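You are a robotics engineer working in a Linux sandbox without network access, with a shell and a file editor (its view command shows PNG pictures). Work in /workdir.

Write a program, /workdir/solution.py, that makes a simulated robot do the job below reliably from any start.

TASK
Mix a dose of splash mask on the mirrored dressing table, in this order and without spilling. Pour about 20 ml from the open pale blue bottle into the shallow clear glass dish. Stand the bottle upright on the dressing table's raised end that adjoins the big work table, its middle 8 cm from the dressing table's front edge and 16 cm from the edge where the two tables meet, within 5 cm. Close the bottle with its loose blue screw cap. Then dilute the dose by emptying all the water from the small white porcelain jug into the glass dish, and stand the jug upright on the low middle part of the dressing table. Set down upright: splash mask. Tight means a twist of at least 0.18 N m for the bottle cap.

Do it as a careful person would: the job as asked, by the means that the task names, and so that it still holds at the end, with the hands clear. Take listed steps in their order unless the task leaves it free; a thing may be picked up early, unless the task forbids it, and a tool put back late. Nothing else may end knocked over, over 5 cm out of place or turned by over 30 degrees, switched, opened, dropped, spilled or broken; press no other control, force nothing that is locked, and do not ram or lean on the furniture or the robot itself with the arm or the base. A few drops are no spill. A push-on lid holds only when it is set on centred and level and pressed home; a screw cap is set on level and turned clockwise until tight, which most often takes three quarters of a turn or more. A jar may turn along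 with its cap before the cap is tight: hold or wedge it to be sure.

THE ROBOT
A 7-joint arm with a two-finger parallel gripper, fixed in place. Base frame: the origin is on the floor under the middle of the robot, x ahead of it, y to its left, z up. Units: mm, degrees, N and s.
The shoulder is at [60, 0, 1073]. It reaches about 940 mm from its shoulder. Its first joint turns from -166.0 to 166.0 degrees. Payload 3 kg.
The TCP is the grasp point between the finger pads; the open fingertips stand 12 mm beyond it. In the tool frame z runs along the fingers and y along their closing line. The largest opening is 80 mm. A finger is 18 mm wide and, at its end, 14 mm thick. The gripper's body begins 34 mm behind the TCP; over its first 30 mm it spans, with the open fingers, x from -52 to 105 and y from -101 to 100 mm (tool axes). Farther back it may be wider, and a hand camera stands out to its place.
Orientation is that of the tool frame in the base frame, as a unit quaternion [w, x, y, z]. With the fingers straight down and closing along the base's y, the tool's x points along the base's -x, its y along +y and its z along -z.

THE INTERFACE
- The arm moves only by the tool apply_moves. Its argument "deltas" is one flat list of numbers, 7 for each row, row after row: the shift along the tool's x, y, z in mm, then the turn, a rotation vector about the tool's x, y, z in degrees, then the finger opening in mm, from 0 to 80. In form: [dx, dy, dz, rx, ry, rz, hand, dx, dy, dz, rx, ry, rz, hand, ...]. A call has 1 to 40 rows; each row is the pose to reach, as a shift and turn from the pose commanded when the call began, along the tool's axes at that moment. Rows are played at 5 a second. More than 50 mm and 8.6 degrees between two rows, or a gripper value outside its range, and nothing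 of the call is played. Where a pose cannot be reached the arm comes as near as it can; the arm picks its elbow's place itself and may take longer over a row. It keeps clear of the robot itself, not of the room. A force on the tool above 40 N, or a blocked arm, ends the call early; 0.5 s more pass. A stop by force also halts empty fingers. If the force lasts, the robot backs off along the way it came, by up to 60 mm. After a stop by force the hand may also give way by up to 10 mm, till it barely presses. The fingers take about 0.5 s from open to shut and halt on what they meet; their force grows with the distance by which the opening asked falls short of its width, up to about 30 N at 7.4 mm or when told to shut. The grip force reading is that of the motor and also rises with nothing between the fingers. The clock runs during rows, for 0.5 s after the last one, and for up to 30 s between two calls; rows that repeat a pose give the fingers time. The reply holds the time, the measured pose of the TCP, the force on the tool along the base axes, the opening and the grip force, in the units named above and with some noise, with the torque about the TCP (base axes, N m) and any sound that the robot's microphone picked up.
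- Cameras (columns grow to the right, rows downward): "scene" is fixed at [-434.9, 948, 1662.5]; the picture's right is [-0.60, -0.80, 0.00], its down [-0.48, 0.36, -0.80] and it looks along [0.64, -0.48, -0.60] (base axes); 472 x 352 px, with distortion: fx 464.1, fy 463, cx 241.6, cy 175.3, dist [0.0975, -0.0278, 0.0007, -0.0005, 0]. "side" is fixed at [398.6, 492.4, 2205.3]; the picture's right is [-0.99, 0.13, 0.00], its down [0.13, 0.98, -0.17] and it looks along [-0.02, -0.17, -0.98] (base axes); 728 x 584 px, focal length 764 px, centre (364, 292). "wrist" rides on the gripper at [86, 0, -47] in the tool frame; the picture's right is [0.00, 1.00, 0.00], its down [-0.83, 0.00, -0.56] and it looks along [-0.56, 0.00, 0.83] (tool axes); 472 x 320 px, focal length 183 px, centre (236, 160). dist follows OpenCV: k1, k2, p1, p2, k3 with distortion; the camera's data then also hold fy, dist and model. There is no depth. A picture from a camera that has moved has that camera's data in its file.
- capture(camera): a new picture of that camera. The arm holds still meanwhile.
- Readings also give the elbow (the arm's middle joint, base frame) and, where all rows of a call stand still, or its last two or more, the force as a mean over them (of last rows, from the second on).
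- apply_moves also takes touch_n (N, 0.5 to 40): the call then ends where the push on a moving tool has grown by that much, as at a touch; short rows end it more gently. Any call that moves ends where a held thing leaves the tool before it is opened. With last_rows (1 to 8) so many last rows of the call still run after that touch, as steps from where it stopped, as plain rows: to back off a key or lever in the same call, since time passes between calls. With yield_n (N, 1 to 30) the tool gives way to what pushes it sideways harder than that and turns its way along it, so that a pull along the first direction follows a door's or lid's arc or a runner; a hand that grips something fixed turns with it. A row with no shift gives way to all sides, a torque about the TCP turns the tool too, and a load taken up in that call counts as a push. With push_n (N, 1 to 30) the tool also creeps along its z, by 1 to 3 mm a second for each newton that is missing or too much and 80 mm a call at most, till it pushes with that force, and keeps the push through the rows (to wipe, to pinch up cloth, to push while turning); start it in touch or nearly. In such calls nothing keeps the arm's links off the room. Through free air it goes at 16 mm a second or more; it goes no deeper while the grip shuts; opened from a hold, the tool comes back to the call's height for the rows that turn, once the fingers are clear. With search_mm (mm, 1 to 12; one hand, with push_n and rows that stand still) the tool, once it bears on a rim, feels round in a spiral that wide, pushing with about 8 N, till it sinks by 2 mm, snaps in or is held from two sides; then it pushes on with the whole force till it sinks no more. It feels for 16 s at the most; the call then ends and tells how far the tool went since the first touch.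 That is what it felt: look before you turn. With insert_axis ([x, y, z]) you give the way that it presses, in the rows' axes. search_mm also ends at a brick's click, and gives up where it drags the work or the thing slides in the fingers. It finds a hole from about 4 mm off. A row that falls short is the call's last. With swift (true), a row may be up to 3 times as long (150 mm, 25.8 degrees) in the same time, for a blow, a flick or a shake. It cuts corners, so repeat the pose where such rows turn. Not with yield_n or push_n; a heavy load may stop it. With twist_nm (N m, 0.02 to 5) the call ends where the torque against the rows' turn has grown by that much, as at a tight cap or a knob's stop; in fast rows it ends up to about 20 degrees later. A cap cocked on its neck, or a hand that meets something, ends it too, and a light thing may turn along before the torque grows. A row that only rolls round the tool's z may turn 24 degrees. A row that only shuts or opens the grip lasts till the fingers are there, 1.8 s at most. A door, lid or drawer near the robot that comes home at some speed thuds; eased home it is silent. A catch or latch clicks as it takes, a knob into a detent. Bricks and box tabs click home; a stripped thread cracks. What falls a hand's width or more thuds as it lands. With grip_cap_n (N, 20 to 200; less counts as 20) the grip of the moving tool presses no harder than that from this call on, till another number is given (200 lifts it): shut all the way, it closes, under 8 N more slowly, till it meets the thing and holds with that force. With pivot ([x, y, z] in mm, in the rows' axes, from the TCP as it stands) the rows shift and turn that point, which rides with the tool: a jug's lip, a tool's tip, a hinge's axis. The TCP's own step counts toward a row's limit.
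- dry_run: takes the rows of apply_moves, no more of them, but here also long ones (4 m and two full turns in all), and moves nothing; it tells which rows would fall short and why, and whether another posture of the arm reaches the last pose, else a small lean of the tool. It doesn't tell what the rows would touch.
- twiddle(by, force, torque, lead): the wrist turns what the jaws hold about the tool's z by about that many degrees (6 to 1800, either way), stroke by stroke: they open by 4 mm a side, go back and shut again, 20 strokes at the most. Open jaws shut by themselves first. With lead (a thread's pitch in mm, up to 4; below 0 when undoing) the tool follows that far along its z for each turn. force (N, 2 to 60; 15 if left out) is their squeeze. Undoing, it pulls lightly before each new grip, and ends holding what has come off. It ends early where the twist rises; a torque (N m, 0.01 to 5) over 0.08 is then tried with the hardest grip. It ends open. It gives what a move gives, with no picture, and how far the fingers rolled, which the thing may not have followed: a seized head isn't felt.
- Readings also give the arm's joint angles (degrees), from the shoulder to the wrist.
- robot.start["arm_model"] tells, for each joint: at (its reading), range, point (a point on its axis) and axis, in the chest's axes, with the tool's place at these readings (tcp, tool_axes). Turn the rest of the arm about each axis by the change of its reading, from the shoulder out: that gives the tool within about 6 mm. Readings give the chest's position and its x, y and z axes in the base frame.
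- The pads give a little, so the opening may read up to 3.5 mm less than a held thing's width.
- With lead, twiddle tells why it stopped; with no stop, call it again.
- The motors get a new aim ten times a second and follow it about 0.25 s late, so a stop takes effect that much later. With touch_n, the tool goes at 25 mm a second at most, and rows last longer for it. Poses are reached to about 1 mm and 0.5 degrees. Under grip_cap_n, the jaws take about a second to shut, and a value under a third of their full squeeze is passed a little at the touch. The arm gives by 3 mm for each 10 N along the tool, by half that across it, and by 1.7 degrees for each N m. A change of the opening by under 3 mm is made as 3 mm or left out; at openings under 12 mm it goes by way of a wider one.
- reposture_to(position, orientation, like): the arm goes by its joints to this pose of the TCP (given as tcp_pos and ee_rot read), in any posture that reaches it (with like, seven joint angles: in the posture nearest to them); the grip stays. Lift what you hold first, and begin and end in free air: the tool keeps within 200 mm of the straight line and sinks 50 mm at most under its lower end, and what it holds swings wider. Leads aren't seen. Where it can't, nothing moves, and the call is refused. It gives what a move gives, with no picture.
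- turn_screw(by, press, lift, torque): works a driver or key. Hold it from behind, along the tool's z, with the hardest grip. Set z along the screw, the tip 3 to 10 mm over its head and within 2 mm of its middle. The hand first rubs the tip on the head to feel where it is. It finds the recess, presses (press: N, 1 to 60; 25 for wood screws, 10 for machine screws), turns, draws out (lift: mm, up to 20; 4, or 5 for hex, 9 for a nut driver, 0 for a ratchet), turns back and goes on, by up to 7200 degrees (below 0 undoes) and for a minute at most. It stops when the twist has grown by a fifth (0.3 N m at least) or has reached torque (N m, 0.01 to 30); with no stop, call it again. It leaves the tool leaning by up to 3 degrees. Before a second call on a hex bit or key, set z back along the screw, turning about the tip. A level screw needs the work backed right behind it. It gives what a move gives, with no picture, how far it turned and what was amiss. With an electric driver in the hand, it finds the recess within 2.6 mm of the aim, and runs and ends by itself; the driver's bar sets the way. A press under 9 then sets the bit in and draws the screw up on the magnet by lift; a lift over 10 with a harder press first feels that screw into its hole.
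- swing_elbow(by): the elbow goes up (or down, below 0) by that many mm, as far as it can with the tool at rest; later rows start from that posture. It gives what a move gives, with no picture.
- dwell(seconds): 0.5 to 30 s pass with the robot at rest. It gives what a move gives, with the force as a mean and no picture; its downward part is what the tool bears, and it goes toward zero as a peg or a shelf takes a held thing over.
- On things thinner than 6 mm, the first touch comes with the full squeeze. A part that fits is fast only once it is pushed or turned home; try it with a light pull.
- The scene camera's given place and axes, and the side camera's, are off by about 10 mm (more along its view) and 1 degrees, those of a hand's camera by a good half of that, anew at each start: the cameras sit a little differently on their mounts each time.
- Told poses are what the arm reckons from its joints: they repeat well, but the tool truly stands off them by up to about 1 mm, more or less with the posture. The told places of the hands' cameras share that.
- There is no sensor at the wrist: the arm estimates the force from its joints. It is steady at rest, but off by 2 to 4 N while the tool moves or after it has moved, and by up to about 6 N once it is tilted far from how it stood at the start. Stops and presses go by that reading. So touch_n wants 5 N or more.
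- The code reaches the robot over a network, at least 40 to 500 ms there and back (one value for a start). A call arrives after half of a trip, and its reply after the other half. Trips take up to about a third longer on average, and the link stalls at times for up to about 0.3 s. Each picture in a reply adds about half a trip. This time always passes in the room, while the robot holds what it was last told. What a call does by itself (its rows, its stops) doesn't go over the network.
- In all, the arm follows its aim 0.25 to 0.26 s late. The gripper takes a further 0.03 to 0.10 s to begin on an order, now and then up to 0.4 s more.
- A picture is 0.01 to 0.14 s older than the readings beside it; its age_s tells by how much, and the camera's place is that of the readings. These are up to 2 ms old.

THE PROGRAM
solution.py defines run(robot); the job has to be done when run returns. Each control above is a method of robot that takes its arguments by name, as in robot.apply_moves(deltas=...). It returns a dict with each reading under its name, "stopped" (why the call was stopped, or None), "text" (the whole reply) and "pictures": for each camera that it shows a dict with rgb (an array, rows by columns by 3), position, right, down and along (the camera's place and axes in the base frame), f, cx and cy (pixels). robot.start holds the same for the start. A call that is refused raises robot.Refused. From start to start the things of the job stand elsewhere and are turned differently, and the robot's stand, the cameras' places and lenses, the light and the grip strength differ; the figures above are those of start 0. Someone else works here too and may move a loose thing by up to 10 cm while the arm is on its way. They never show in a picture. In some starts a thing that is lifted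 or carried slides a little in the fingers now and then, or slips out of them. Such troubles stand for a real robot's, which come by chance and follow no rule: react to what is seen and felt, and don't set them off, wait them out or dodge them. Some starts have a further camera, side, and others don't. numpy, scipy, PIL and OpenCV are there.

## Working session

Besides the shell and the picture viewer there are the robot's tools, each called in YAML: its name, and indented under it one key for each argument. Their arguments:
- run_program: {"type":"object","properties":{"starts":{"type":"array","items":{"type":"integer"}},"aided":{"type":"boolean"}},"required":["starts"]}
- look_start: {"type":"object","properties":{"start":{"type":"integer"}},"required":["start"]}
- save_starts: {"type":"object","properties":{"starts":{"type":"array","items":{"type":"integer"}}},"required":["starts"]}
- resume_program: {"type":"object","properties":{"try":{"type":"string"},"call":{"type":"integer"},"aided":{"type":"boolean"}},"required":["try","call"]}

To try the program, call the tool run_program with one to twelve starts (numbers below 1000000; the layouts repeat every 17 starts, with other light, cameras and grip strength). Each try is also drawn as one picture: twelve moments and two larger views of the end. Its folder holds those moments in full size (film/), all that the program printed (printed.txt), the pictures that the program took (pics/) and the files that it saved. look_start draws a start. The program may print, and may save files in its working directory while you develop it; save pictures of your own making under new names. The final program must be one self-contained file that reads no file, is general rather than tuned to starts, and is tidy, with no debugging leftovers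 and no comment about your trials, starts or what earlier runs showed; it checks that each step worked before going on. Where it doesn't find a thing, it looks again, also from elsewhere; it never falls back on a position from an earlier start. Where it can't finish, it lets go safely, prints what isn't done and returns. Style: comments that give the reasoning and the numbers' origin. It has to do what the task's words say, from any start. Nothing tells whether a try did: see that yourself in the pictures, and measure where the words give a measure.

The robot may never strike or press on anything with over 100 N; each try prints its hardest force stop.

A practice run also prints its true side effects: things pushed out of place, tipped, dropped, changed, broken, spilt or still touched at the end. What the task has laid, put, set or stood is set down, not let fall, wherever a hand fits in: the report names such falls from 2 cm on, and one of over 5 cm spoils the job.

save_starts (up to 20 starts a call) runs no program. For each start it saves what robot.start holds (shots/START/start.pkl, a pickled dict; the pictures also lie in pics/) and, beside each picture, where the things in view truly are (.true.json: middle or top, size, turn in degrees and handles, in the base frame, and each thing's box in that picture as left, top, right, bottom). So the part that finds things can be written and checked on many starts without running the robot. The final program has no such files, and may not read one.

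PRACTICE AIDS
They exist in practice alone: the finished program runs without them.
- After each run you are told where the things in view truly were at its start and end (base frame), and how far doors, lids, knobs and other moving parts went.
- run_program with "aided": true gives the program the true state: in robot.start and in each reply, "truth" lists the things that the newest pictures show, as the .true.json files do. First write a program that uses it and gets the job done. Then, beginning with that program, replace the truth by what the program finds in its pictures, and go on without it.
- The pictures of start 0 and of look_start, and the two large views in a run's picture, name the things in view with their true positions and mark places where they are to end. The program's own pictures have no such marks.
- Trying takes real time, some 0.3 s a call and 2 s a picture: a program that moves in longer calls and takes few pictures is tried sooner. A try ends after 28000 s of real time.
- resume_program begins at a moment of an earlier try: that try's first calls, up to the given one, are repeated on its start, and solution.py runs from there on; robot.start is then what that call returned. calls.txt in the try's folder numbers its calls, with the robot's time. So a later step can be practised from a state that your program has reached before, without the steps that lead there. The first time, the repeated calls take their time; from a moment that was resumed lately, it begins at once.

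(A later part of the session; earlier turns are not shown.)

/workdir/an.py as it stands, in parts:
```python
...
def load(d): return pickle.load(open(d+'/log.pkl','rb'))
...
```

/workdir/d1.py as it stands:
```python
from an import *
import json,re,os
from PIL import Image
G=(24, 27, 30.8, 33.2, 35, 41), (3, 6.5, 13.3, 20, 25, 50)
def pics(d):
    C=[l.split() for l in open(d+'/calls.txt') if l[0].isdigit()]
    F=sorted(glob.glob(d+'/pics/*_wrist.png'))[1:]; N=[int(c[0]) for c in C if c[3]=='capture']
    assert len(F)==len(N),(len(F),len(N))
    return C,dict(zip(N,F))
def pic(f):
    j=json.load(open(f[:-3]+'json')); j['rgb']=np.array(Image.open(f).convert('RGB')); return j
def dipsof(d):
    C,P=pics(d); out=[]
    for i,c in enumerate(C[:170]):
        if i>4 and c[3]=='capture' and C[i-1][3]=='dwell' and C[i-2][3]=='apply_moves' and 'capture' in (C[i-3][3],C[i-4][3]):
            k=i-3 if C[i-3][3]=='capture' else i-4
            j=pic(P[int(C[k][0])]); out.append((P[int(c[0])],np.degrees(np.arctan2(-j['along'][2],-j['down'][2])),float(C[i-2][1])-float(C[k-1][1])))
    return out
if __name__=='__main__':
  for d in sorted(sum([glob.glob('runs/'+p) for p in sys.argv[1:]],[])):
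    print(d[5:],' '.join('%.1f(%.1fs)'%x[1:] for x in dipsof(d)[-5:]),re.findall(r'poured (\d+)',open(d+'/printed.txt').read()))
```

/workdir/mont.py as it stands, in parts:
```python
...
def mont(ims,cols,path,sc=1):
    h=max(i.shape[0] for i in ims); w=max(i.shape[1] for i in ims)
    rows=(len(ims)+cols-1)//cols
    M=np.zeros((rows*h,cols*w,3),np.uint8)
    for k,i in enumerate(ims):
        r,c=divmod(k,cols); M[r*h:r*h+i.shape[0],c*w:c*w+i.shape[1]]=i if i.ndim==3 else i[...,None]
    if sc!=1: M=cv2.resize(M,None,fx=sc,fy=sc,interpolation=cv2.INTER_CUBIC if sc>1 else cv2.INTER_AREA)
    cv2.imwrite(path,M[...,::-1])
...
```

run_program:
  starts: [62001,62002,62003,62004,62005,62006,62007,62008,62009,62010,62011,62012]

```text
start 62001: the program ran to its end; ended at 601 s after 325 calls; force stops 2, the hardest at 41 N; side effects: none; picture: runs/047_start62001/film.png
truly, at the start (base frame, mm): splash mask bottle middle [287.0, 683.0, 867.0], turned -105.0 degrees; crystal dish middle [318.0, 530.0, 770.0], turned -135.0 degrees; dressing table book end top [177.0, 672.0, 800.0], turned -135.0 degrees; small porcelain jug middle [623.0, 188.0, 795.0], turned 161.0 degrees; dressing table top top [559.0, 445.0, 754.0], turned -135.0 degrees; flower stopper middle [548.0, 571.0, 851.0], turned -83.0 degrees; purple stone middle [512.0, 678.0, 888.0], turned -111.0 degrees; gold beaded ring middle [479.0, 638.0, 837.0], turned -135.0 degrees; jar lid middle [416.0, 573.0, 774.0], turned -45.0 degrees; torn mask sachet middle [435.0, 442.0, 758.0], its own corners [[530.0, 446.0, 757.0], [445.0, 537.0, 757.0], [342.0, 440.0, 760.0], [426.0, 348.0, 759.0]], 100% lying open; used backing paper middle [454.0, 457.0, 763.0], its own corners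 [[380.0, 441.0, 764.0], [389.0, 453.0, 764.0], [483.0, 412.0, 765.0], [474.0, 400.0, 761.0]], 58% lying open; gold bead bracelet middle [450.0, 694.0, 839.0], turned -95.0 degrees; black jar middle [416.0, 573.0, 766.0], turned -45.0 degrees; jar lid middle [281.0, 731.0, 829.0], turned -45.0 degrees; floss case lid middle [489.0, 583.0, 783.0], turned to -0.0 degrees (shut 0.0, open 115.0); jewelry box top drawer middle [483.0, 696.0, 837.0], slid to 0.0 (shut 0.0, open 95.0)
truly, at the end (base frame, mm): splash mask bottle middle [200.0, 640.0, 867.0], turned 42.0 degrees; crystal dish middle [318.0, 530.0, 770.0], turned -135.0 degrees; dressing table book end top [177.0, 672.0, 800.0], turned -135.0 degrees; small porcelain jug middle [544.0, 294.0, 795.0], turned -36.0 degrees; dressing table top top [559.0, 445.0, 754.0], turned -135.0 degrees; bottle cap middle [200.0, 640.0, 932.0], turned -36.0 degrees; jar lid middle [281.0, 731.0, 829.0], turned -45.0 degrees; small glass jar middle [281.0, 731.0, 816.0], turned -45.0 degrees; book cover middle [352.0, 832.0, 886.0], turned to -0.0 degrees (shut 0.0, open 175.0); black hardback book middle [351.0, 831.0, 878.0], turned -135.0 degrees; green hardback book middle [341.0, 841.0, 852.0], turned -135.0 degrees; jar lid middle [88.0, 852.0, 839.0], turned -45.0 degrees; gold bead bracelet middle [450.0, 694.0, 839.0], turned -95.0 degrees; beige paperback book middle [341.0, 842.0, 825.0], turned -136.0 degrees; clay mask jar middle [88.0, 852.0, 821.0], turned -45.0 degrees; white paperback book middle [336.0, 840.0, 809.0], turned -134.0 degrees
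truly, parts that move: floss case lid turns from 0 (shut) to 115 (open) degrees: -0 at the start, -0 to -0 on the way, -0 at the end; jewelry box top drawer slides from 0 (shut) to 95 (open) mm: 0 at the start, 0 to 0 on the way, 0 at the end; dressing table top right drawer slides from 0 (shut) to 273 (open) mm: 0 at the start, 0 to 0 on the way, 0 at the end; book cover turns from 0 (shut) to 175 (open) degrees: -0 at the start, -0 to -0 on the way, -0 at the end; dressing table top left drawer slides from 0 (shut) to 273 (open) mm: 0 at the start, 0 to 0 on the way, 0 at the end; dressing table wide drawer slides from 0 (shut) to 257 (open) mm: 0 at the start, 0 to 0 on the way, 0 at the end; dressing table second right drawer slides from 0 (shut) to 273 (open) mm: 0 at the start, 0 to 0 on the way, 0 at the end
poured 21 ml
done

start 62002: the program ran to its end; ended at 481 s after 310 calls; force stops 0; side effects: none; picture: runs/047_start62002/film.png
truly, at the start (base frame, mm): splash mask bottle middle [385.0, 591.0, 867.0], turned 107.0 degrees; crystal dish middle [402.0, 466.0, 770.0], turned 38.0 degrees; dressing table book end top [247.0, 601.0, 800.0], turned -135.0 degrees; small porcelain jug middle [728.0, 123.0, 795.0], turned 52.0 degrees; dressing table top top [629.0, 375.0, 754.0], turned -135.0 degrees
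truly, at the end (base frame, mm): splash mask bottle middle [272.0, 573.0, 867.0], turned -103.0 degrees; crystal dish middle [402.0, 466.0, 770.0], turned 38.0 degrees; dressing table book end top [247.0, 601.0, 800.0], turned -135.0 degrees; small porcelain jug middle [616.0, 224.0, 795.0], turned -36.0 degrees; dressing table top top [629.0, 375.0, 754.0], turned -135.0 degrees; bottle cap middle [272.0, 573.0, 932.0], turned -32.0 degrees; jar lid middle [352.0, 660.0, 829.0], turned -45.0 degrees; small glass jar middle [352.0, 660.0, 816.0], turned -45.0 degrees; book cover middle [423.0, 762.0, 886.0], turned to -0.0 degrees (shut 0.0, open 175.0); black hardback book middle [422.0, 761.0, 878.0], turned -135.0 degrees; green hardback book middle [412.0, 770.0, 852.0], turned -135.0 degrees; jar lid middle [159.0, 781.0, 839.0], turned -45.0 degrees; gold bead bracelet middle [520.0, 624.0, 839.0], turned -95.0 degrees; beige paperback book middle [412.0, 772.0, 825.0], turned -135.0 degrees; clay mask jar middle [159.0, 781.0, 821.0], turned -45.0 degrees; white paperback book middle [406.0, 770.0, 809.0], turned -134.0 degrees
truly, parts that move: dressing table top right drawer slides from 0 (shut) to 273 (open) mm: 0 at the start, 0 to 0 on the way, 0 at the end; floss case lid turns from 0 (shut) to 115 (open) degrees: -0 at the start, -0 to -0 on the way, -0 at the end; book cover turns from 0 (shut) to 175 (open) degrees: -0 at the start, -0 to -0 on the way, -0 at the end; dressing table top left drawer slides from 0 (shut) to 273 (open) mm: 0 at the start, 0 to 0 on the way, 0 at the end; jewelry box top drawer slides from 0 (shut) to 95 (open) mm: 0 at the start, 0 to 0 on the way, 0 at the end; dressing table wide drawer slides from 0 (shut) to 257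 (open) mm: 0 at the start, 0 to 0 on the way, 0 at the end; dressing table second right drawer slides from 0 (shut) to 273 (open) mm: 0 at the start, 0 to 0 on the way, 0 at the end
poured 19 ml
done

start 62003: the program ran to its end; ended at 474 s after 323 calls; force stops 1, the hardest at 40 N; side effects: none; picture: runs/047_start62003/film.png
truly, at the start (base frame, mm): splash mask bottle middle [735.0, 230.0, 867.0], turned -150.0 degrees; crystal dish middle [632.0, 94.0, 770.0], turned -158.0 degrees; dressing table book end top [650.0, 300.0, 800.0], turned -180.0 degrees; small porcelain jug middle [629.0, -320.0, 795.0], turned -108.0 degrees; dressing table top top [760.0, -130.0, 754.0], turned -180.0 degrees; bottle cap middle [640.0, 350.0, 815.0], turned -180.0 degrees; jar lid middle [766.0, 268.0, 829.0], turned -90.0 degrees; small glass jar middle [766.0, 268.0, 816.0], turned -90.0 degrees
truly, at the end (base frame, mm): splash mask bottle middle [649.0, 262.0, 867.0], turned -2.0 degrees; crystal dish middle [632.0, 94.0, 770.0], turned -158.0 degrees; dressing table book end top [650.0, 300.0, 800.0], turned -180.0 degrees; small porcelain jug middle [645.0, -228.0, 795.0], turned -82.0 degrees; dressing table top top [760.0, -130.0, 754.0], turned -180.0 degrees; bottle cap middle [649.0, 262.0, 932.0], turned -79.0 degrees; jar lid middle [766.0, 268.0, 829.0], turned -90.0 degrees; small glass jar middle [766.0, 268.0, 816.0], turned -90.0 degrees; book cover middle [888.0, 290.0, 886.0], turned to -0.0 degrees (shut 0.0, open 175.0); black hardback book middle [886.0, 290.0, 878.0], turned 180.0 degrees; green hardback book middle [886.0, 304.0, 852.0], turned -180.0 degrees; jar lid middle [715.0, 490.0, 839.0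], turned -90.0 degrees; gold bead bracelet middle [859.0, 123.0, 839.0], turned -140.0 degrees; beige paperback book middle [887.0, 304.0, 825.0], turned 179.0 degrees; clay mask jar middle [715.0, 490.0, 821.0], turned -90.0 degrees; white paperback book middle [881.0, 307.0, 809.0], turned -179.0 degrees
truly, parts that move: dressing table top right drawer slides from 0 (shut) to 273 (open) mm: 0 at the start, 0 to 0 on the way, 0 at the end; dressing table wide drawer slides from 0 (shut) to 257 (open) mm: 0 at the start, 0 to 0 on the way, 0 at the end; floss case lid turns from 0 (shut) to 115 (open) degrees: -0 at the start, -0 to -0 on the way, -0 at the end; book cover turns from 0 (shut) to 175 (open) degrees: -0 at the start, -0 to -0 on the way, -0 at the end; dressing table top left drawer slides from 0 (shut) to 273 (open) mm: 0 at the start, 0 to 0 on the way, 0 at the end; jewelry box top drawer slides from 0 (shut) to 95 (open) mm: 0 at the start, 0 to 0 on the way, 0 at the end
poured 19 ml
done

start 62004: the program ran to its end; ended at 471 s after 331 calls; force stops 1, the hardest at 40 N; side effects: none; picture: runs/047_start62004/film.png
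truly, at the start (base frame, mm): splash mask bottle middle [349.0, 716.0, 867.0], turned 55.0 degrees; crystal dish middle [354.0, 566.0, 770.0], turned -135.0 degrees; dressing table book end top [212.0, 707.0, 800.0], turned -135.0 degrees; small porcelain jug middle [685.0, 223.0, 795.0], turned 134.0 degrees; dressing table top top [594.0, 481.0, 754.0], turned -135.0 degrees; bottle cap middle [170.0, 735.0, 815.0], turned -135.0 degrees; jar lid middle [316.0, 766.0, 829.0], turned -45.0 degrees; small glass jar middle [316.0, 766.0, 816.0], turned -45.0 degrees; jar lid middle [451.0, 608.0, 774.0], turned -45.0 degrees; bamboo stirrer middle [22.0, 814.0, 803.0], turned 48.0 degrees; jar lid middle [124.0, 887.0, 839.0], turned -45.0 degrees; black jar middle [451.0, 608.0, 766.0], turned -45.0 degrees; torn mask sachet middle [470.0, 477.0, 758.0], its own corners [[565.0, 481.0, 757.0], [480.0, 572.0, 757.0], [377.0, 475.0, 760.0], [461.0, 384.0, 759.0]], 100% lying open; clay mask jar middle [124.0, 887.0, 821.0], turned -45.0 degrees; gold bead bracelet middle [485.0, 730.0, 839.0], turned -95.0 degrees; gold beaded ring middle [515.0, 673.0, 837.0], turned -135.0 degrees
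truly, at the end (base frame, mm): splash mask bottle middle [237.0, 680.0, 867.0], turned -155.0 degrees; crystal dish middle [354.0, 566.0, 770.0], turned -135.0 degrees; dressing table book end top [212.0, 707.0, 800.0], turned -135.0 degrees; small porcelain jug middle [582.0, 332.0, 795.0], turned -38.0 degrees; dressing table top top [594.0, 481.0, 754.0], turned -135.0 degrees; bottle cap middle [237.0, 680.0, 932.0], turned -32.0 degrees; jar lid middle [316.0, 766.0, 829.0], turned -45.0 degrees; small glass jar middle [316.0, 766.0, 816.0], turned -45.0 degrees; book cover middle [388.0, 868.0, 886.0], turned to -0.0 degrees (shut 0.0, open 175.0); black hardback book middle [387.0, 867.0, 878.0], turned -135.0 degrees; green hardback book middle [377.0, 876.0, 852.0], turned -135.0 degrees; jar lid middle [124.0, 887.0, 839.0], turned -45.0 degrees; gold bead bracelet middle [485.0, 730.0, 839.0], turned -95.0 degrees; beige paperback book middle [376.0, 877.0, 825.0], turned -136.0 degrees; clay mask jar middle [124.0, 887.0, 821.0], turned -45.0 degrees; white paperback book middle [371.0, 876.0, 809.0], turned -134.0 degrees
truly, parts that move: dressing table top right drawer slides from 0 (shut) to 273 (open) mm: 0 at the start, 0 to 0 on the way, 0 at the end; dressing table wide drawer slides from 0 (shut) to 257 (open) mm: 0 at the start, 0 to 0 on the way, 0 at the end; floss case lid turns from 0 (shut) to 115 (open) degrees: -0 at the start, -0 to -0 on the way, -0 at the end; book cover turns from 0 (shut) to 175 (open) degrees: -0 at the start, -0 to -0 on the way, -0 at the end; dressing table top left drawer slides from 0 (shut) to 273 (open) mm: 0 at the start, 0 to 0 on the way, 0 at the end; jewelry box top drawer slides from 0 (shut) to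 95 (open) mm: 0 at the start, 0 to 0 on the way, 0 at the end
poured 19 ml
done

start 62005: the program ran to its end; ended at 458 s after 303 calls; force stops 0; side effects: none; picture: runs/047_start62005/film.png
truly, at the start (base frame, mm): splash mask bottle middle [247.0, 720.0, 867.0], turned -138.0 degrees; crystal dish middle [354.0, 495.0, 770.0], turned -135.0 degrees; dressing table book end top [212.0, 636.0, 800.0], turned -135.0 degrees; small porcelain jug middle [605.0, 237.0, 795.0], turned -135.0 degrees; dressing table top top [594.0, 410.0, 754.0], turned -135.0 degrees; torn mask sachet middle [470.0, 407.0, 758.0], its own corners [[565.0, 410.0, 757.0], [480.0, 501.0, 757.0], [377.0, 404.0, 760.0], [461.0, 313.0, 759.0]], 100% lying open; used backing paper middle [490.0, 421.0, 763.0], its own corners [[416.0, 406.0, 764.0], [425.0, 417.0, 764.0], [519.0, 376.0, 765.0], [509.0, 364.0, 761.0]], 58% lying open; flower stopper middle [583.0, 535.0, 851.0], turned -83.0 degrees; jar lid middle [451.0, 537.0, 774.0], turned -45.0 degrees; torn-off sachet strip middle [580.0, 348.0, 754.0], its own corners [[599.0, 396.0, 754.0], [538.0, 309.0, 754.0], [553.0, 291.0, 754.0], [624.0, 394.0, 754.0]], 100% lying open; black jar middle [451.0, 537.0, 766.0], turned -45.0 degrees; gold beaded ring middle [515.0, 602.0, 837.0], turned -135.0 degrees; floss case lid middle [524.0, 548.0, 783.0], turned to -0.0 degrees (shut 0.0, open 115.0); purple stone middle [548.0, 643.0, 888.0], turned -111.0 degrees; dental floss case middle [524.0, 548.0, 767.0], turned -67.0 degrees; perfume bottle middle [585.0, 538.0, 795.0], turned -83.0 degrees
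truly, at the end (base frame, mm): splash mask bottle middle [239.0, 607.0, 867.0], turned 11.0 degrees; crystal dish middle [354.0, 495.0, 770.0], turned -135.0 degrees; dressing table book end top [212.0, 636.0, 800.0], turned -135.0 degrees; small porcelain jug middle [580.0, 259.0, 795.0], turned -35.0 degrees; dressing table top top [594.0, 410.0, 754.0], turned -135.0 degrees; bottle cap middle [239.0, 607.0, 932.0], turned -33.0 degrees; jar lid middle [316.0, 695.0, 829.0], turned -45.0 degrees; small glass jar middle [316.0, 695.0, 816.0], turned -45.0 degrees; book cover middle [388.0, 797.0, 886.0], turned to -0.0 degrees (shut 0.0, open 175.0); black hardback book middle [387.0, 796.0, 878.0], turned -135.0 degrees; green hardback book middle [377.0, 806.0, 852.0], turned -135.0 degrees; jar lid middle [124.0, 817.0, 839.0], turned -45.0 degrees; gold bead bracelet middle [485.0, 659.0, 839.0], turned -95.0 degrees; beige paperback book middle [376.0, 807.0, 825.0], turned -136.0 degrees; clay mask jar middle [124.0, 817.0, 821.0], turned -45.0 degrees; white paperback book middle [371.0, 805.0, 809.0], turned -134.0 degrees
truly, parts that move: floss case lid turns from 0 (shut) to 115 (open) degrees: -0 at the start, -0 to -0 on the way, -0 at the end; dressing table top right drawer slides from 0 (shut) to 273 (open) mm: 0 at the start, 0 to 0 on the way, 0 at the end; book cover turns from 0 (shut) to 175 (open) degrees: -0 at the start, -0 to -0 on the way, -0 at the end; dressing table top left drawer slides from 0 (shut) to 273 (open) mm: 0 at the start, 0 to 0 on the way, 0 at the end; jewelry box top drawer slides from 0 (shut) to 95 (open) mm: 0 at the start, 0 to 0 on the way, 0 at the end; dressing table wide drawer slides from 0 (shut) to 257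 (open) mm: 0 at the start, 0 to 0 on the way, 0 at the end
poured 21 ml
done

start 62006: the program ran to its end; ended at 436 s after 310 calls; force stops 1, the hardest at 40 N; side effects: none; picture: runs/047_start62006/film.png
truly, at the start (base frame, mm): splash mask bottle middle [217.0, 749.0, 867.0], turned 121.0 degrees; crystal dish middle [301.0, 545.0, 770.0], turned 123.0 degrees; dressing table book end top [177.0, 672.0, 800.0], turned -135.0 degrees; small porcelain jug middle [580.0, 245.0, 795.0], turned -41.0 degrees; dressing table top top [559.0, 445.0, 754.0], turned -135.0 degrees; bottle cap middle [134.0, 700.0, 815.0], turned -135.0 degrees
truly, at the end (base frame, mm): splash mask bottle middle [206.0, 643.0, 867.0], turned -92.0 degrees; crystal dish middle [301.0, 545.0, 770.0], turned 123.0 degrees; dressing table book end top [177.0, 672.0, 800.0], turned -135.0 degrees; small porcelain jug middle [547.0, 295.0, 795.0], turned -35.0 degrees; dressing table top top [559.0, 445.0, 754.0], turned -135.0 degrees; bottle cap middle [206.0, 643.0, 932.0], turned -35.0 degrees; jar lid middle [281.0, 731.0, 829.0], turned -45.0 degrees; small glass jar middle [281.0, 731.0, 816.0], turned -45.0 degrees; book cover middle [352.0, 832.0, 886.0], turned to -0.0 degrees (shut 0.0, open 175.0); black hardback book middle [351.0, 831.0, 878.0], turned -135.0 degrees; green hardback book middle [341.0, 841.0, 852.0], turned -135.0 degrees; jar lid middle [88.0, 852.0, 839.0], turned -45.0 degrees; gold bead bracelet middle [450.0, 694.0, 839.0], turned -95.0 degrees; beige paperback book middle [341.0, 842.0, 825.0], turned -136.0 degrees; clay mask jar middle [88.0, 852.0, 821.0], turned -45.0 degrees; white paperback book middle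 [336.0, 840.0, 809.0], turned -134.0 degrees
truly, parts that move: dressing table top right drawer slides from 0 (shut) to 273 (open) mm: 0 at the start, 0 to 0 on the way, 0 at the end; floss case lid turns from 0 (shut) to 115 (open) degrees: -0 at the start, -0 to -0 on the way, -0 at the end; book cover turns from 0 (shut) to 175 (open) degrees: -0 at the start, -0 to -0 on the way, -0 at the end; dressing table top left drawer slides from 0 (shut) to 273 (open) mm: 0 at the start, 0 to 0 on the way, 0 at the end; jewelry box top drawer slides from 0 (shut) to 95 (open) mm: 0 at the start, 0 to 0 on the way, 0 at the end; dressing table wide drawer slides from 0 (shut) to 257 (open) mm: 0 at the start, 0 to 0 on the way, 0 at the end
poured 21 ml
done

start 62007: the program ran to its end; ended at 420 s after 294 calls; force stops 0; side effects: none; picture: runs/047_start62007/film.png
truly, at the start (base frame, mm): splash mask bottle middle [685.0, 230.0, 867.0], turned -150.0 degrees; crystal dish middle [605.0, 72.0, 770.0], turned -92.0 degrees; dressing table book end top [600.0, 300.0, 800.0], turned -180.0 degrees; small porcelain jug middle [685.0, -393.0, 795.0], turned 39.0 degrees; dressing table top top [710.0, -130.0, 754.0], turned -180.0 degrees; torn mask sachet middle [620.0, -45.0, 758.0], its own corners [[690.0, -110.0, 757.0], [694.0, 15.0, 757.0], [553.0, 19.0, 760.0], [547.0, -105.0, 759.0]], 100% lying open; bottle cap middle [590.0, 350.0, 815.0], turned -180.0 degrees; used backing paper middle [644.0, -49.0, 763.0], its own corners [[581.0, -7.0, 764.0], [595.0, -5.0, 764.0], [633.0, -101.0, 765.0], [618.0, -103.0, 761.0]], 58% lying open; jar lid middle [699.0, 61.0, 774.0], turned -90.0 degrees; black jar middle [699.0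, 61.0, 766.0], turned -90.0 degrees; jar lid middle [716.0, 268.0, 829.0], turned -90.0 degrees; small glass jar middle [716.0, 268.0, 816.0], turned -90.0 degrees
truly, at the end (base frame, mm): splash mask bottle middle [596.0, 263.0, 867.0], turned -1.0 degrees; crystal dish middle [605.0, 72.0, 770.0], turned -91.0 degrees; dressing table book end top [600.0, 300.0, 800.0], turned -180.0 degrees; small porcelain jug middle [595.0, -227.0, 795.0], turned -82.0 degrees; dressing table top top [710.0, -130.0, 754.0], turned -180.0 degrees; bottle cap middle [596.0, 263.0, 932.0], turned -78.0 degrees; jar lid middle [716.0, 268.0, 829.0], turned -90.0 degrees; small glass jar middle [716.0, 268.0, 816.0], turned -90.0 degrees; book cover middle [838.0, 290.0, 886.0], turned to -0.0 degrees (shut 0.0, open 175.0); black hardback book middle [836.0, 290.0, 878.0], turned 180.0 degrees; green hardback book middle [836.0, 304.0, 852.0], turned -180.0 degrees; jar lid middle [665.0, 490.0, 839.0], turned -90.0 degrees; gold bead bracelet middle [809.0, 123.0, 839.0], turned -140.0 degrees; beige paperback book middle [837.0, 304.0, 825.0], turned 179.0 degrees; clay mask jar middle [665.0, 490.0, 821.0], turned -90.0 degrees; white paperback book middle [831.0, 307.0, 809.0], turned -179.0 degrees
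truly, parts that move: dressing table top right drawer slides from 0 (shut) to 273 (open) mm: 0 at the start, 0 to 0 on the way, 0 at the end; dressing table wide drawer slides from 0 (shut) to 257 (open) mm: 0 at the start, 0 to 0 on the way, 0 at the end; floss case lid turns from 0 (shut) to 115 (open) degrees: -0 at the start, -0 to -0 on the way, -0 at the end; book cover turns from 0 (shut) to 175 (open) degrees: -0 at the start, -0 to -0 on the way, -0 at the end; dressing table top left drawer slides from 0 (shut) to 273 (open) mm: 0 at the start, 0 to 0 on the way, 0 at the end; jewelry box top drawer slides from 0 (shut) to 95 (open) mm: 0 at the start, 0 to 0 on the way, 0 at the end
poured 19 ml
done

start 62008: the program ran to its end; ended at 569 s after 356 calls; force stops 0; side effects: none; picture: runs/047_start62008/film.png
truly, at the start (base frame, mm): splash mask bottle middle [235.0, 727.0, 867.0], turned -136.0 degrees; crystal dish middle [354.0, 495.0, 770.0], turned -135.0 degrees; dressing table book end top [212.0, 636.0, 800.0], turned -135.0 degrees; small porcelain jug middle [609.0, 215.0, 795.0], turned 128.0 degrees; dressing table top top [594.0, 410.0, 754.0], turned -135.0 degrees; bottle cap middle [170.0, 665.0, 815.0], turned -135.0 degrees; bamboo stirrer middle [22.0, 743.0, 803.0], turned 48.0 degrees; jar lid middle [316.0, 695.0, 829.0], turned -45.0 degrees; jar lid middle [124.0, 817.0, 839.0], turned -45.0 degrees; small glass jar middle [316.0, 695.0, 816.0], turned -45.0 degrees; mask brush middle [-25.0, 774.0, 804.0], turned 41.0 degrees; clay mask jar middle [124.0, 817.0, 821.0], turned -45.0 degrees
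truly, at the end (base frame, mm): splash mask bottle middle [238.0, 607.0, 867.0], turned 14.0 degrees; crystal dish middle [354.0, 495.0, 770.0], turned -135.0 degrees; dressing table book end top [212.0, 636.0, 800.0], turned -135.0 degrees; small porcelain jug middle [583.0, 257.0, 795.0], turned -36.0 degrees; dressing table top top [594.0, 410.0, 754.0], turned -135.0 degrees; bottle cap middle [238.0, 607.0, 932.0], turned -33.0 degrees; jar lid middle [316.0, 695.0, 829.0], turned -45.0 degrees; small glass jar middle [316.0, 695.0, 816.0], turned -45.0 degrees; book cover middle [388.0, 797.0, 886.0], turned to -0.0 degrees (shut 0.0, open 175.0); black hardback book middle [387.0, 796.0, 878.0], turned -135.0 degrees; green hardback book middle [377.0, 806.0, 852.0], turned -135.0 degrees; jar lid middle [124.0, 817.0, 839.0], turned -45.0 degrees; gold bead bracelet middle [485.0, 659.0, 839.0], turned -95.0 degrees; beige paperback book middle [376.0, 807.0, 825.0], turned -136.0 degrees; clay mask jar middle [124.0, 817.0, 821.0], turned -45.0 degrees; white paperback book middle [371.0, 805.0, 809.0], turned -134.0 degrees
truly, parts that move: dressing table top right drawer slides from 0 (shut) to 273 (open) mm: 0 at the start, 0 to 0 on the way, 0 at the end; floss case lid turns from 0 (shut) to 115 (open) degrees: -0 at the start, -0 to -0 on the way, -0 at the end; book cover turns from 0 (shut) to 175 (open) degrees: -0 at the start, -0 to -0 on the way, -0 at the end; dressing table top left drawer slides from 0 (shut) to 273 (open) mm: 0 at the start, 0 to 0 on the way, 0 at the end; jewelry box top drawer slides from 0 (shut) to 95 (open) mm: 0 at the start, 0 to 0 on the way, 0 at the end; dressing table wide drawer slides from 0 (shut) to 257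 (open) mm: 0 at the start, 0 to 0 on the way, 0 at the end
poured 20 ml
trouble with emptying the jug: the jug has slid too far in the fingers
done

start 62009: the program ran to its end; ended at 429 s after 304 calls; force stops 0; side effects: none; picture: runs/047_start62009/film.png
truly, at the start (base frame, mm): splash mask bottle middle [322.0, 647.0, 867.0], turned -105.0 degrees; crystal dish middle [353.0, 495.0, 770.0], turned -135.0 degrees; dressing table book end top [212.0, 636.0, 800.0], turned -135.0 degrees; small porcelain jug middle [611.0, 214.0, 795.0], turned 140.0 degrees; dressing table top top [594.0, 410.0, 754.0], turned -135.0 degrees; jar lid middle [316.0, 696.0, 829.0], turned -45.0 degrees; bottle cap middle [170.0, 665.0, 815.0], turned -135.0 degrees; small glass jar middle [316.0, 696.0, 816.0], turned -45.0 degrees; purple stone middle [548.0, 643.0, 888.0], turned -111.0 degrees; gold beaded ring middle [515.0, 603.0, 837.0], turned -135.0 degrees; gold bead bracelet middle [485.0, 659.0, 839.0], turned -95.0 degrees; book cover middle [387.0, 797.0, 886.0], turned to -0.0 degrees (shut 0.0, open 175.0); jar lid middle [451.0, 537.0, 774.0], turned -45.0 degrees; black hardback book middle [387.0, 796.0, 878.0], turned -135.0 degrees; black jar middle [451.0, 537.0, 766.0], turned -45.0 degrees; flower stopper middle [583.0, 535.0, 851.0], turned -83.0 degrees
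truly, at the end (base frame, mm): splash mask bottle middle [234.0, 606.0, 867.0], turned 46.0 degrees; crystal dish middle [353.0, 495.0, 770.0], turned -135.0 degrees; dressing table book end top [212.0, 636.0, 800.0], turned -135.0 degrees; small porcelain jug middle [580.0, 257.0, 795.0], turned -36.0 degrees; dressing table top top [594.0, 410.0, 754.0], turned -135.0 degrees; bottle cap middle [234.0, 606.0, 932.0], turned -31.0 degrees; jar lid middle [316.0, 696.0, 829.0], turned -45.0 degrees; small glass jar middle [316.0, 696.0, 816.0], turned -45.0 degrees; book cover middle [387.0, 797.0, 886.0], turned to -0.0 degrees (shut 0.0, open 175.0); black hardback book middle [387.0, 796.0, 878.0], turned -135.0 degrees; green hardback book middle [376.0, 806.0, 852.0], turned -135.0 degrees; jar lid middle [124.0, 817.0, 839.0], turned -45.0 degrees; gold bead bracelet middle [485.0, 659.0, 839.0], turned -95.0 degrees; beige paperback book middle [376.0, 807.0, 825.0], turned -135.0 degrees; clay mask jar middle [124.0, 817.0, 821.0], turned -45.0 degrees; white paperback book middle [371.0, 805.0, 809.0], turned -134.0 degrees
truly, parts that move: book cover turns from 0 (shut) to 175 (open) degrees: -0 at the start, -0 to -0 on the way, -0 at the end; dressing table top right drawer slides from 0 (shut) to 273 (open) mm: 0 at the start, 0 to 0 on the way, 0 at the end; floss case lid turns from 0 (shut) to 115 (open) degrees: -0 at the start, -0 to -0 on the way, -0 at the end; dressing table top left drawer slides from 0 (shut) to 273 (open) mm: 0 at the start, 0 to 0 on the way, 0 at the end; jewelry box top drawer slides from 0 (shut) to 95 (open) mm: 0 at the start, 0 to 0 on the way, 0 at the end; dressing table wide drawer slides from 0 (shut) to 257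 (open) mm: 0 at the start, 0 to 0 on the way, 0 at the end
poured 18 ml
done

start 62010: the program ran to its end; ended at 507 s after 342 calls; force stops 1, the hardest at 41 N; side effects: none; picture: runs/047_start62010/film.png
truly, at the start (base frame, mm): splash mask bottle middle [357.0, 683.0, 867.0], turned -105.0 degrees; crystal dish middle [384.0, 514.0, 770.0], turned 60.0 degrees; dressing table book end top [247.0, 672.0, 800.0], turned -135.0 degrees; small porcelain jug middle [689.0, 374.0, 795.0], turned 58.0 degrees; dressing table top top [629.0, 446.0, 754.0], turned -135.0 degrees; torn mask sachet middle [506.0, 442.0, 758.0], its own corners [[601.0, 446.0, 757.0], [515.0, 537.0, 757.0], [413.0, 440.0, 760.0], [496.0, 349.0, 759.0]], 100% lying open; used backing paper middle [525.0, 457.0, 763.0], its own corners [[451.0, 441.0, 764.0], [460.0, 453.0, 764.0], [554.0, 412.0, 765.0], [545.0, 400.0, 761.0]], 58% lying open; torn-off sachet strip middle [616.0, 384.0, 754.0], its own corners [[634.0, 432.0, 754.0], [573.0, 345.0, 754.0], [588.0, 327.0, 754.0], [660.0, 429.0, 754.0]], 100% lying open
truly, at the end (base frame, mm): splash mask bottle middle [276.0, 642.0, 867.0], turned 41.0 degrees; crystal dish middle [384.0, 514.0, 770.0], turned 60.0 degrees; dressing table book end top [247.0, 672.0, 800.0], turned -135.0 degrees; small porcelain jug middle [617.0, 296.0, 795.0], turned -36.0 degrees; dressing table top top [629.0, 446.0, 754.0], turned -135.0 degrees; bottle cap middle [276.0, 642.0, 932.0], turned -35.0 degrees; jar lid middle [352.0, 731.0, 829.0], turned -45.0 degrees; small glass jar middle [352.0, 731.0, 816.0], turned -45.0 degrees; book cover middle [423.0, 832.0, 886.0], turned to -0.0 degrees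 (shut 0.0, open 175.0); black hardback book middle [422.0, 832.0, 878.0], turned -135.0 degrees; green hardback book middle [412.0, 841.0, 852.0], turned -135.0 degrees; jar lid middle [159.0, 852.0, 839.0], turned -45.0 degrees; gold bead bracelet middle [520.0, 694.0, 839.0], turned -95.0 degrees; beige paperback book middle [412.0, 842.0, 825.0], turned -135.0 degrees; clay mask jar middle [159.0, 852.0, 821.0], turned -45.0 degrees; white paperback book middle [406.0, 840.0, 809.0], turned -134.0 degrees
truly, parts that move: dressing table top right drawer slides from 0 (shut) to 273 (open) mm: 0 at the start, 0 to 0 on the way, 0 at the end; dressing table wide drawer slides from 0 (shut) to 257 (open) mm: 0 at the start, 0 to 0 on the way, 0 at the end; floss case lid turns from 0 (shut) to 115 (open) degrees: -0 at the start, -0 to -0 on the way, -0 at the end; book cover turns from 0 (shut) to 175 (open) degrees: -0 at the start, -0 to -0 on the way, -0 at the end; dressing table top left drawer slides from 0 (shut) to 273 (open) mm: 0 at the start, 0 to 0 on the way, 0 at the end; jewelry box top drawer slides from 0 (shut) to 95 (open) mm: 0 at the start, 0 to 0 on the way, 0 at the end
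poured 21 ml
done

start 62011: the program ran to its end; ended at 518 s after 319 calls; force stops 0; side effects: none; picture: runs/047_start62011/film.png
truly, at the start (base frame, mm): splash mask bottle middle [322.0, 647.0, 867.0], turned -105.0 degrees; crystal dish middle [361.0, 491.0, 770.0], turned -124.0 degrees; dressing table book end top [212.0, 636.0, 800.0], turned -135.0 degrees; small porcelain jug middle [642.0, 184.0, 795.0], turned 137.0 degrees; dressing table top top [594.0, 410.0, 754.0], turned -135.0 degrees
truly, at the end (base frame, mm): splash mask bottle middle [235.0, 610.0, 867.0], turned 44.0 degrees; crystal dish middle [361.0, 491.0, 770.0], turned -124.0 degrees; dressing table book end top [212.0, 636.0, 800.0], turned -135.0 degrees; small porcelain jug middle [578.0, 259.0, 795.0], turned -32.0 degrees; dressing table top top [594.0, 410.0, 754.0], turned -135.0 degrees; bottle cap middle [235.0, 610.0, 932.0], turned -33.0 degrees; jar lid middle [316.0, 695.0, 829.0], turned -45.0 degrees; small glass jar middle [316.0, 695.0, 816.0], turned -45.0 degrees; book cover middle [388.0, 797.0, 886.0], turned to -0.0 degrees (shut 0.0, open 175.0); black hardback book middle [387.0, 796.0, 878.0], turned -135.0 degrees; green hardback book middle [377.0, 806.0, 852.0], turned -135.0 degrees; jar lid middle [124.0, 817.0, 839.0], turned -45.0 degrees; gold bead bracelet middle [485.0, 659.0, 839.0], turned -95.0 degrees; beige paperback book middle [376.0, 807.0, 825.0], turned -136.0 degrees; clay mask jar middle [124.0, 817.0, 821.0], turned -45.0 degrees; white paperback book middle [371.0, 805.0, 809.0], turned -134.0 degrees
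truly, parts that move: dressing table top right drawer slides from 0 (shut) to 273 (open) mm: 0 at the start, 0 to 0 on the way, 0 at the end; floss case lid turns from 0 (shut) to 115 (open) degrees: -0 at the start, -0 to -0 on the way, -0 at the end; book cover turns from 0 (shut) to 175 (open) degrees: -0 at the start, -0 to -0 on the way, -0 at the end; dressing table top left drawer slides from 0 (shut) to 273 (open) mm: 0 at the start, 0 to 0 on the way, 0 at the end; jewelry box top drawer slides from 0 (shut) to 95 (open) mm: 0 at the start, 0 to 0 on the way, 0 at the end; dressing table wide drawer slides from 0 (shut) to 257 (open) mm: 0 at the start, 0 to 0 on the way, 0 at the end
poured 19 ml
done

start 62012: the program ran to its end; ended at 553 s after 333 calls; force stops 0; side effects: none; picture: runs/047_start62012/film.png
truly, at the start (base frame, mm): splash mask bottle middle [393.0, 647.0, 867.0], turned -105.0 degrees; crystal dish middle [414.0, 485.0, 770.0], turned -81.0 degrees; dressing table book end top [283.0, 636.0, 800.0], turned -135.0 degrees; small porcelain jug middle [739.0, 158.0, 795.0], turned 49.0 degrees; dressing table top top [665.0, 410.0, 754.0], turned -135.0 degrees; bamboo stirrer middle [92.0, 743.0, 803.0], turned 48.0 degrees; bottle cap middle [240.0, 665.0, 815.0], turned -135.0 degrees; mask brush middle [46.0, 774.0, 804.0], turned 41.0 degrees; jar lid middle [194.0, 817.0, 839.0], turned -45.0 degrees
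truly, at the end (base frame, mm): splash mask bottle middle [307.0, 610.0, 867.0], turned 44.0 degrees; crystal dish middle [414.0, 485.0, 770.0], turned -81.0 degrees; dressing table book end top [283.0, 636.0, 800.0], turned -135.0 degrees; small porcelain jug middle [651.0, 260.0, 795.0], turned -36.0 degrees; dressing table top top [665.0, 410.0, 754.0], turned -135.0 degrees; bottle cap middle [307.0, 610.0, 932.0], turned -33.0 degrees; jar lid middle [387.0, 695.0, 829.0], turned -45.0 degrees; small glass jar middle [387.0, 695.0, 816.0], turned -45.0 degrees; book cover middle [458.0, 797.0, 886.0], turned to -0.0 degrees (shut 0.0, open 175.0); black hardback book middle [457.0, 796.0, 878.0], turned -135.0 degrees; green hardback book middle [447.0, 806.0, 852.0], turned -135.0 degrees; jar lid middle [194.0, 817.0, 839.0], turned -45.0 degrees; gold bead bracelet middle [556.0, 659.0, 839.0], turned -95.0 degrees; beige paperback book middle [447.0, 807.0, 825.0], turned -136.0 degrees; clay mask jar middle [194.0, 817.0, 821.0], turned -45.0 degrees; white paperback book middle [442.0, 805.0, 809.0], turned -134.0 degrees
truly, parts that move: dressing table top right drawer slides from 0 (shut) to 273 (open) mm: 0 at the start, 0 to 0 on the way, 0 at the end; floss case lid turns from 0 (shut) to 115 (open) degrees: -0 at the start, -0 to -0 on the way, -0 at the end; book cover turns from 0 (shut) to 175 (open) degrees: -0 at the start, -0 to -0 on the way, -0 at the end; dressing table top left drawer slides from 0 (shut) to 273 (open) mm: 0 at the start, 0 to 0 on the way, 0 at the end; jewelry box top drawer slides from 0 (shut) to 95 (open) mm: 0 at the start, 0 to 0 on the way, 0 at the end; dressing table wide drawer slides from 0 (shut) to 257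 (open) mm: 0 at the start, 0 to 0 on the way, 0 at the end; dressing table second right drawer slides from 0 (shut) to 273 (open) mm: 0 at the start, 0 to 0 on the way, 0 at the end
poured 18 ml
done
```

```bash
cd /workdir && python - <<'E'
import numpy as np
# bottle at the end, raised end's top, its turn; the goal mark lies at (29, -28) from that top when it is turned -135
R=[((200,640),(177,672),-135),((272,573),(247,601),-135),((649,262),(650,300),-180),((237,680),(212,707),-135),((239,607),(212,636),-135),((206,643),(177,672),-135),((596,263),(600,300),-180),((238,607),(212,636),-135),((234,606),(212,636),-135),((276,642),(247,672),-135),((235,610),(212,636),-135),((307,610),(283,636),-135)]
print([round(float(np.linalg.norm(np.subtract(b,t)-((28.5,-28) if y==-135 else (0,-40)))),1) for b,t,y in R])
E
cat > d7.py <<'E'
from d1 import *
from mont import mont
ims=[]
for d in sorted(glob.glob('runs/047_*')):
    F=sorted(glob.glob(d+'/pics/*_wrist.png'))
    a=np.array(Image.open(F[-5]).convert('RGB'))[60:215,160:315]; b=np.array(Image.open(F[-1]).convert('RGB'))[45:200,160:470]
    ims.append(np.hstack([a,b]))
mont(ims,3,'v/a.png')
E
python d7.py; cmp solution.py final_v3.py && echo final; grep -i -c "stop" runs/047_start62001/calls.txt
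```

```text
[6.8, 3.5, 2.2, 3.6, 1.8, 1.1, 5.0, 2.7, 6.8, 2.1, 5.9, 4.9]
final
0
```

View /workdir/v/a.png

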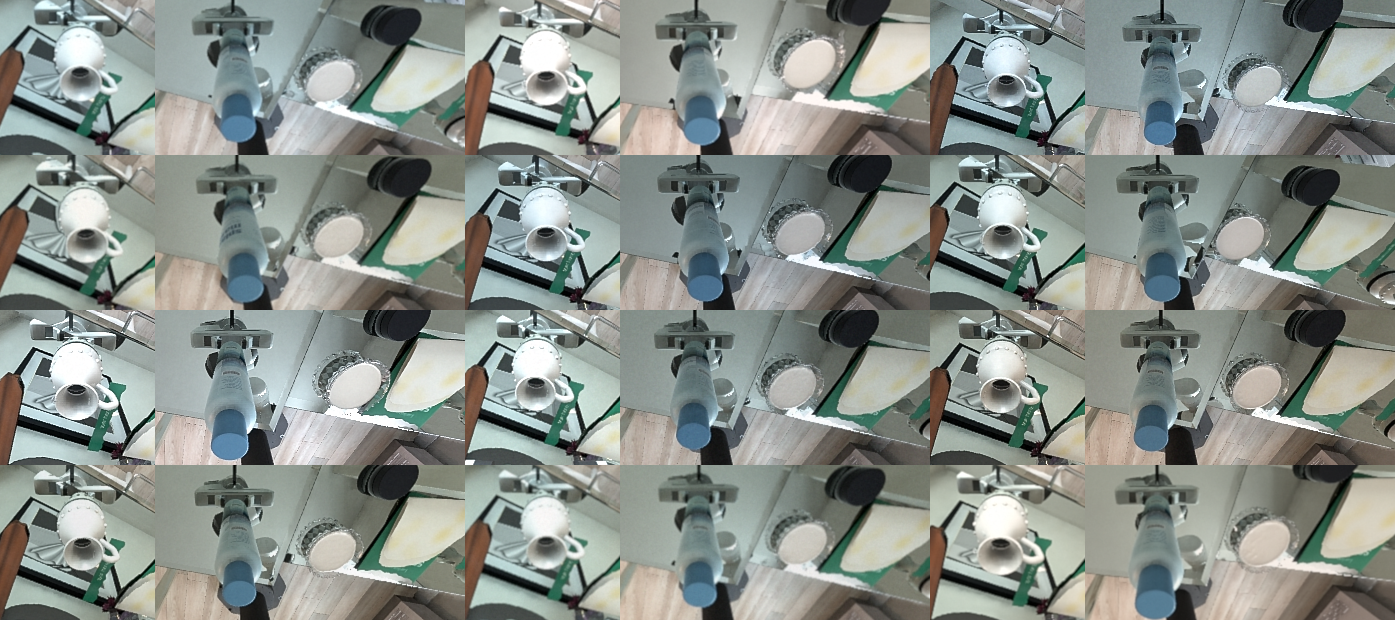

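View /workdir/runs/047_start62008/film.png

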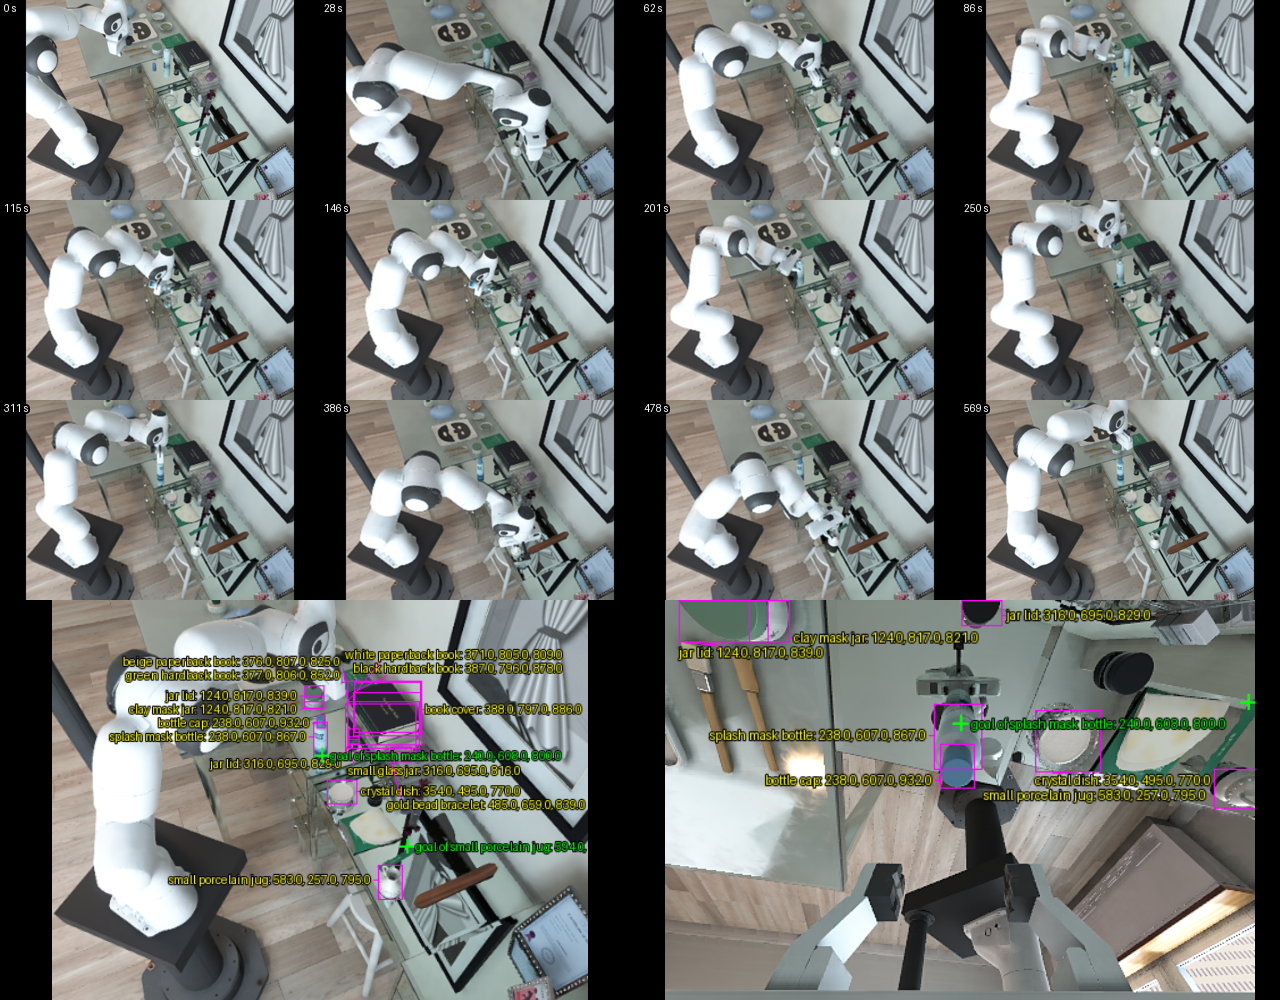

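```bash
cd /workdir && for d in runs/00[3-9]_* runs/01[0-69]_* runs/017_start0 runs/018_start0; do [ -d $d ] && echo "$d calls=$(wc -l < $d/calls.txt) truth=$(grep -c truth $d/solution.py) lines=$(wc -l < $d/solution.py) $(head -c 60 $d/printed.txt | tr '\n' ' ')"; done; python - <<'E'
import glob,pickle
un=[]
for f in sorted(glob.glob('runs/0[23]*/log.pkl')+glob.glob('runs/040*/log.pkl')):
    try:
        st=pickle.load(open(f,'rb'))[0]
        if isinstance(st,dict) and 'truth' not in st: un.append(f)
    except Exception as e: pass
print(un)
E
```

```text
runs/003_start4 calls= truth= lines= 
runs/004_start4 calls=28 truth=3 lines=65 ['splash mask bottle', 'crystal dish', 'dressing table book 
runs/005_start4 calls=94 truth=4 lines=113 [  55.34662698   14.86216592  -20.97616904  121.98769322 -10
runs/006_start4 calls=106 truth=2 lines=95 dict_keys(['stopped', 'text', 'clock', 'tcp_pos', 'ee_rot', 
runs/007_start4 calls=106 truth=2 lines=95 dict_keys(['stopped', 'text', 'clock', 'tcp_pos', 'ee_rot', 
runs/008_start4 calls=31 truth=4 lines=93 clock=6.3 tcp_pos=[640.2, 350.3, 819.5] force=[0.2, 0.1, 0.2
runs/009_start4 calls=65 truth=3 lines=90 [734.4, 236.0, 937.7] F[0.9, 0.5, 1.3] Tz0.08 q7 -181.0 None
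runs/010_start4 calls=181 truth=3 lines=97 0 tz 0.089 0.092 fz 0.5 [0.01, 0.15, -0.03, 0.23, -0.04, 0.0
runs/011_start4 calls=157 truth=3 lines=102 [(0.05, 'row 2:', 0.05), (0.1, 'row 3:', 0.12), (0.14, 'row 
runs/012_start4 calls=226 truth=3 lines=103 free tz,lag,fz,z [ 1.26000e-01 -8.20000e-02  2.88000e-01  9.
runs/013_start4 calls=168 truth=3 lines=107 axial [(944.6, 4.6), (944.6, 8.0), (944.6, 11.8), (944.6, 15
runs/014_start4 calls=212 truth=3 lines=102 held [650.0, 260.0, 867.0] 156.0 [650.0, 260.0, 932.0] 172.0
runs/015_start4 calls=180 truth=3 lines=102 held [650.0, 260.0, 867.0] 156.0 [650.0, 260.0, 932.0] 172.0
runs/016_start4 calls=97 truth=4 lines=123 above ([629.0, -320.0, 795.0], -108.0, 0) near ([629.0, -320
runs/019_start4 calls=27 truth=0 lines=188 80 [  80.3 -660.4  787.3] [1.7, -0.2, 1.5] [0.16, 0.29, 0.27
runs/017_start0 calls=52 truth=4 lines=102 
['runs/021_start0/log.pkl']bash: runs/003_start4/calls.txt: No such file or directory
grep: runs/003_start4/solution.py: No such file or directory
bash: runs/003_start4/solution.py: No such file or directory
head: cannot open 'runs/003_start4/printed.txt' for reading: No such file or directory
```

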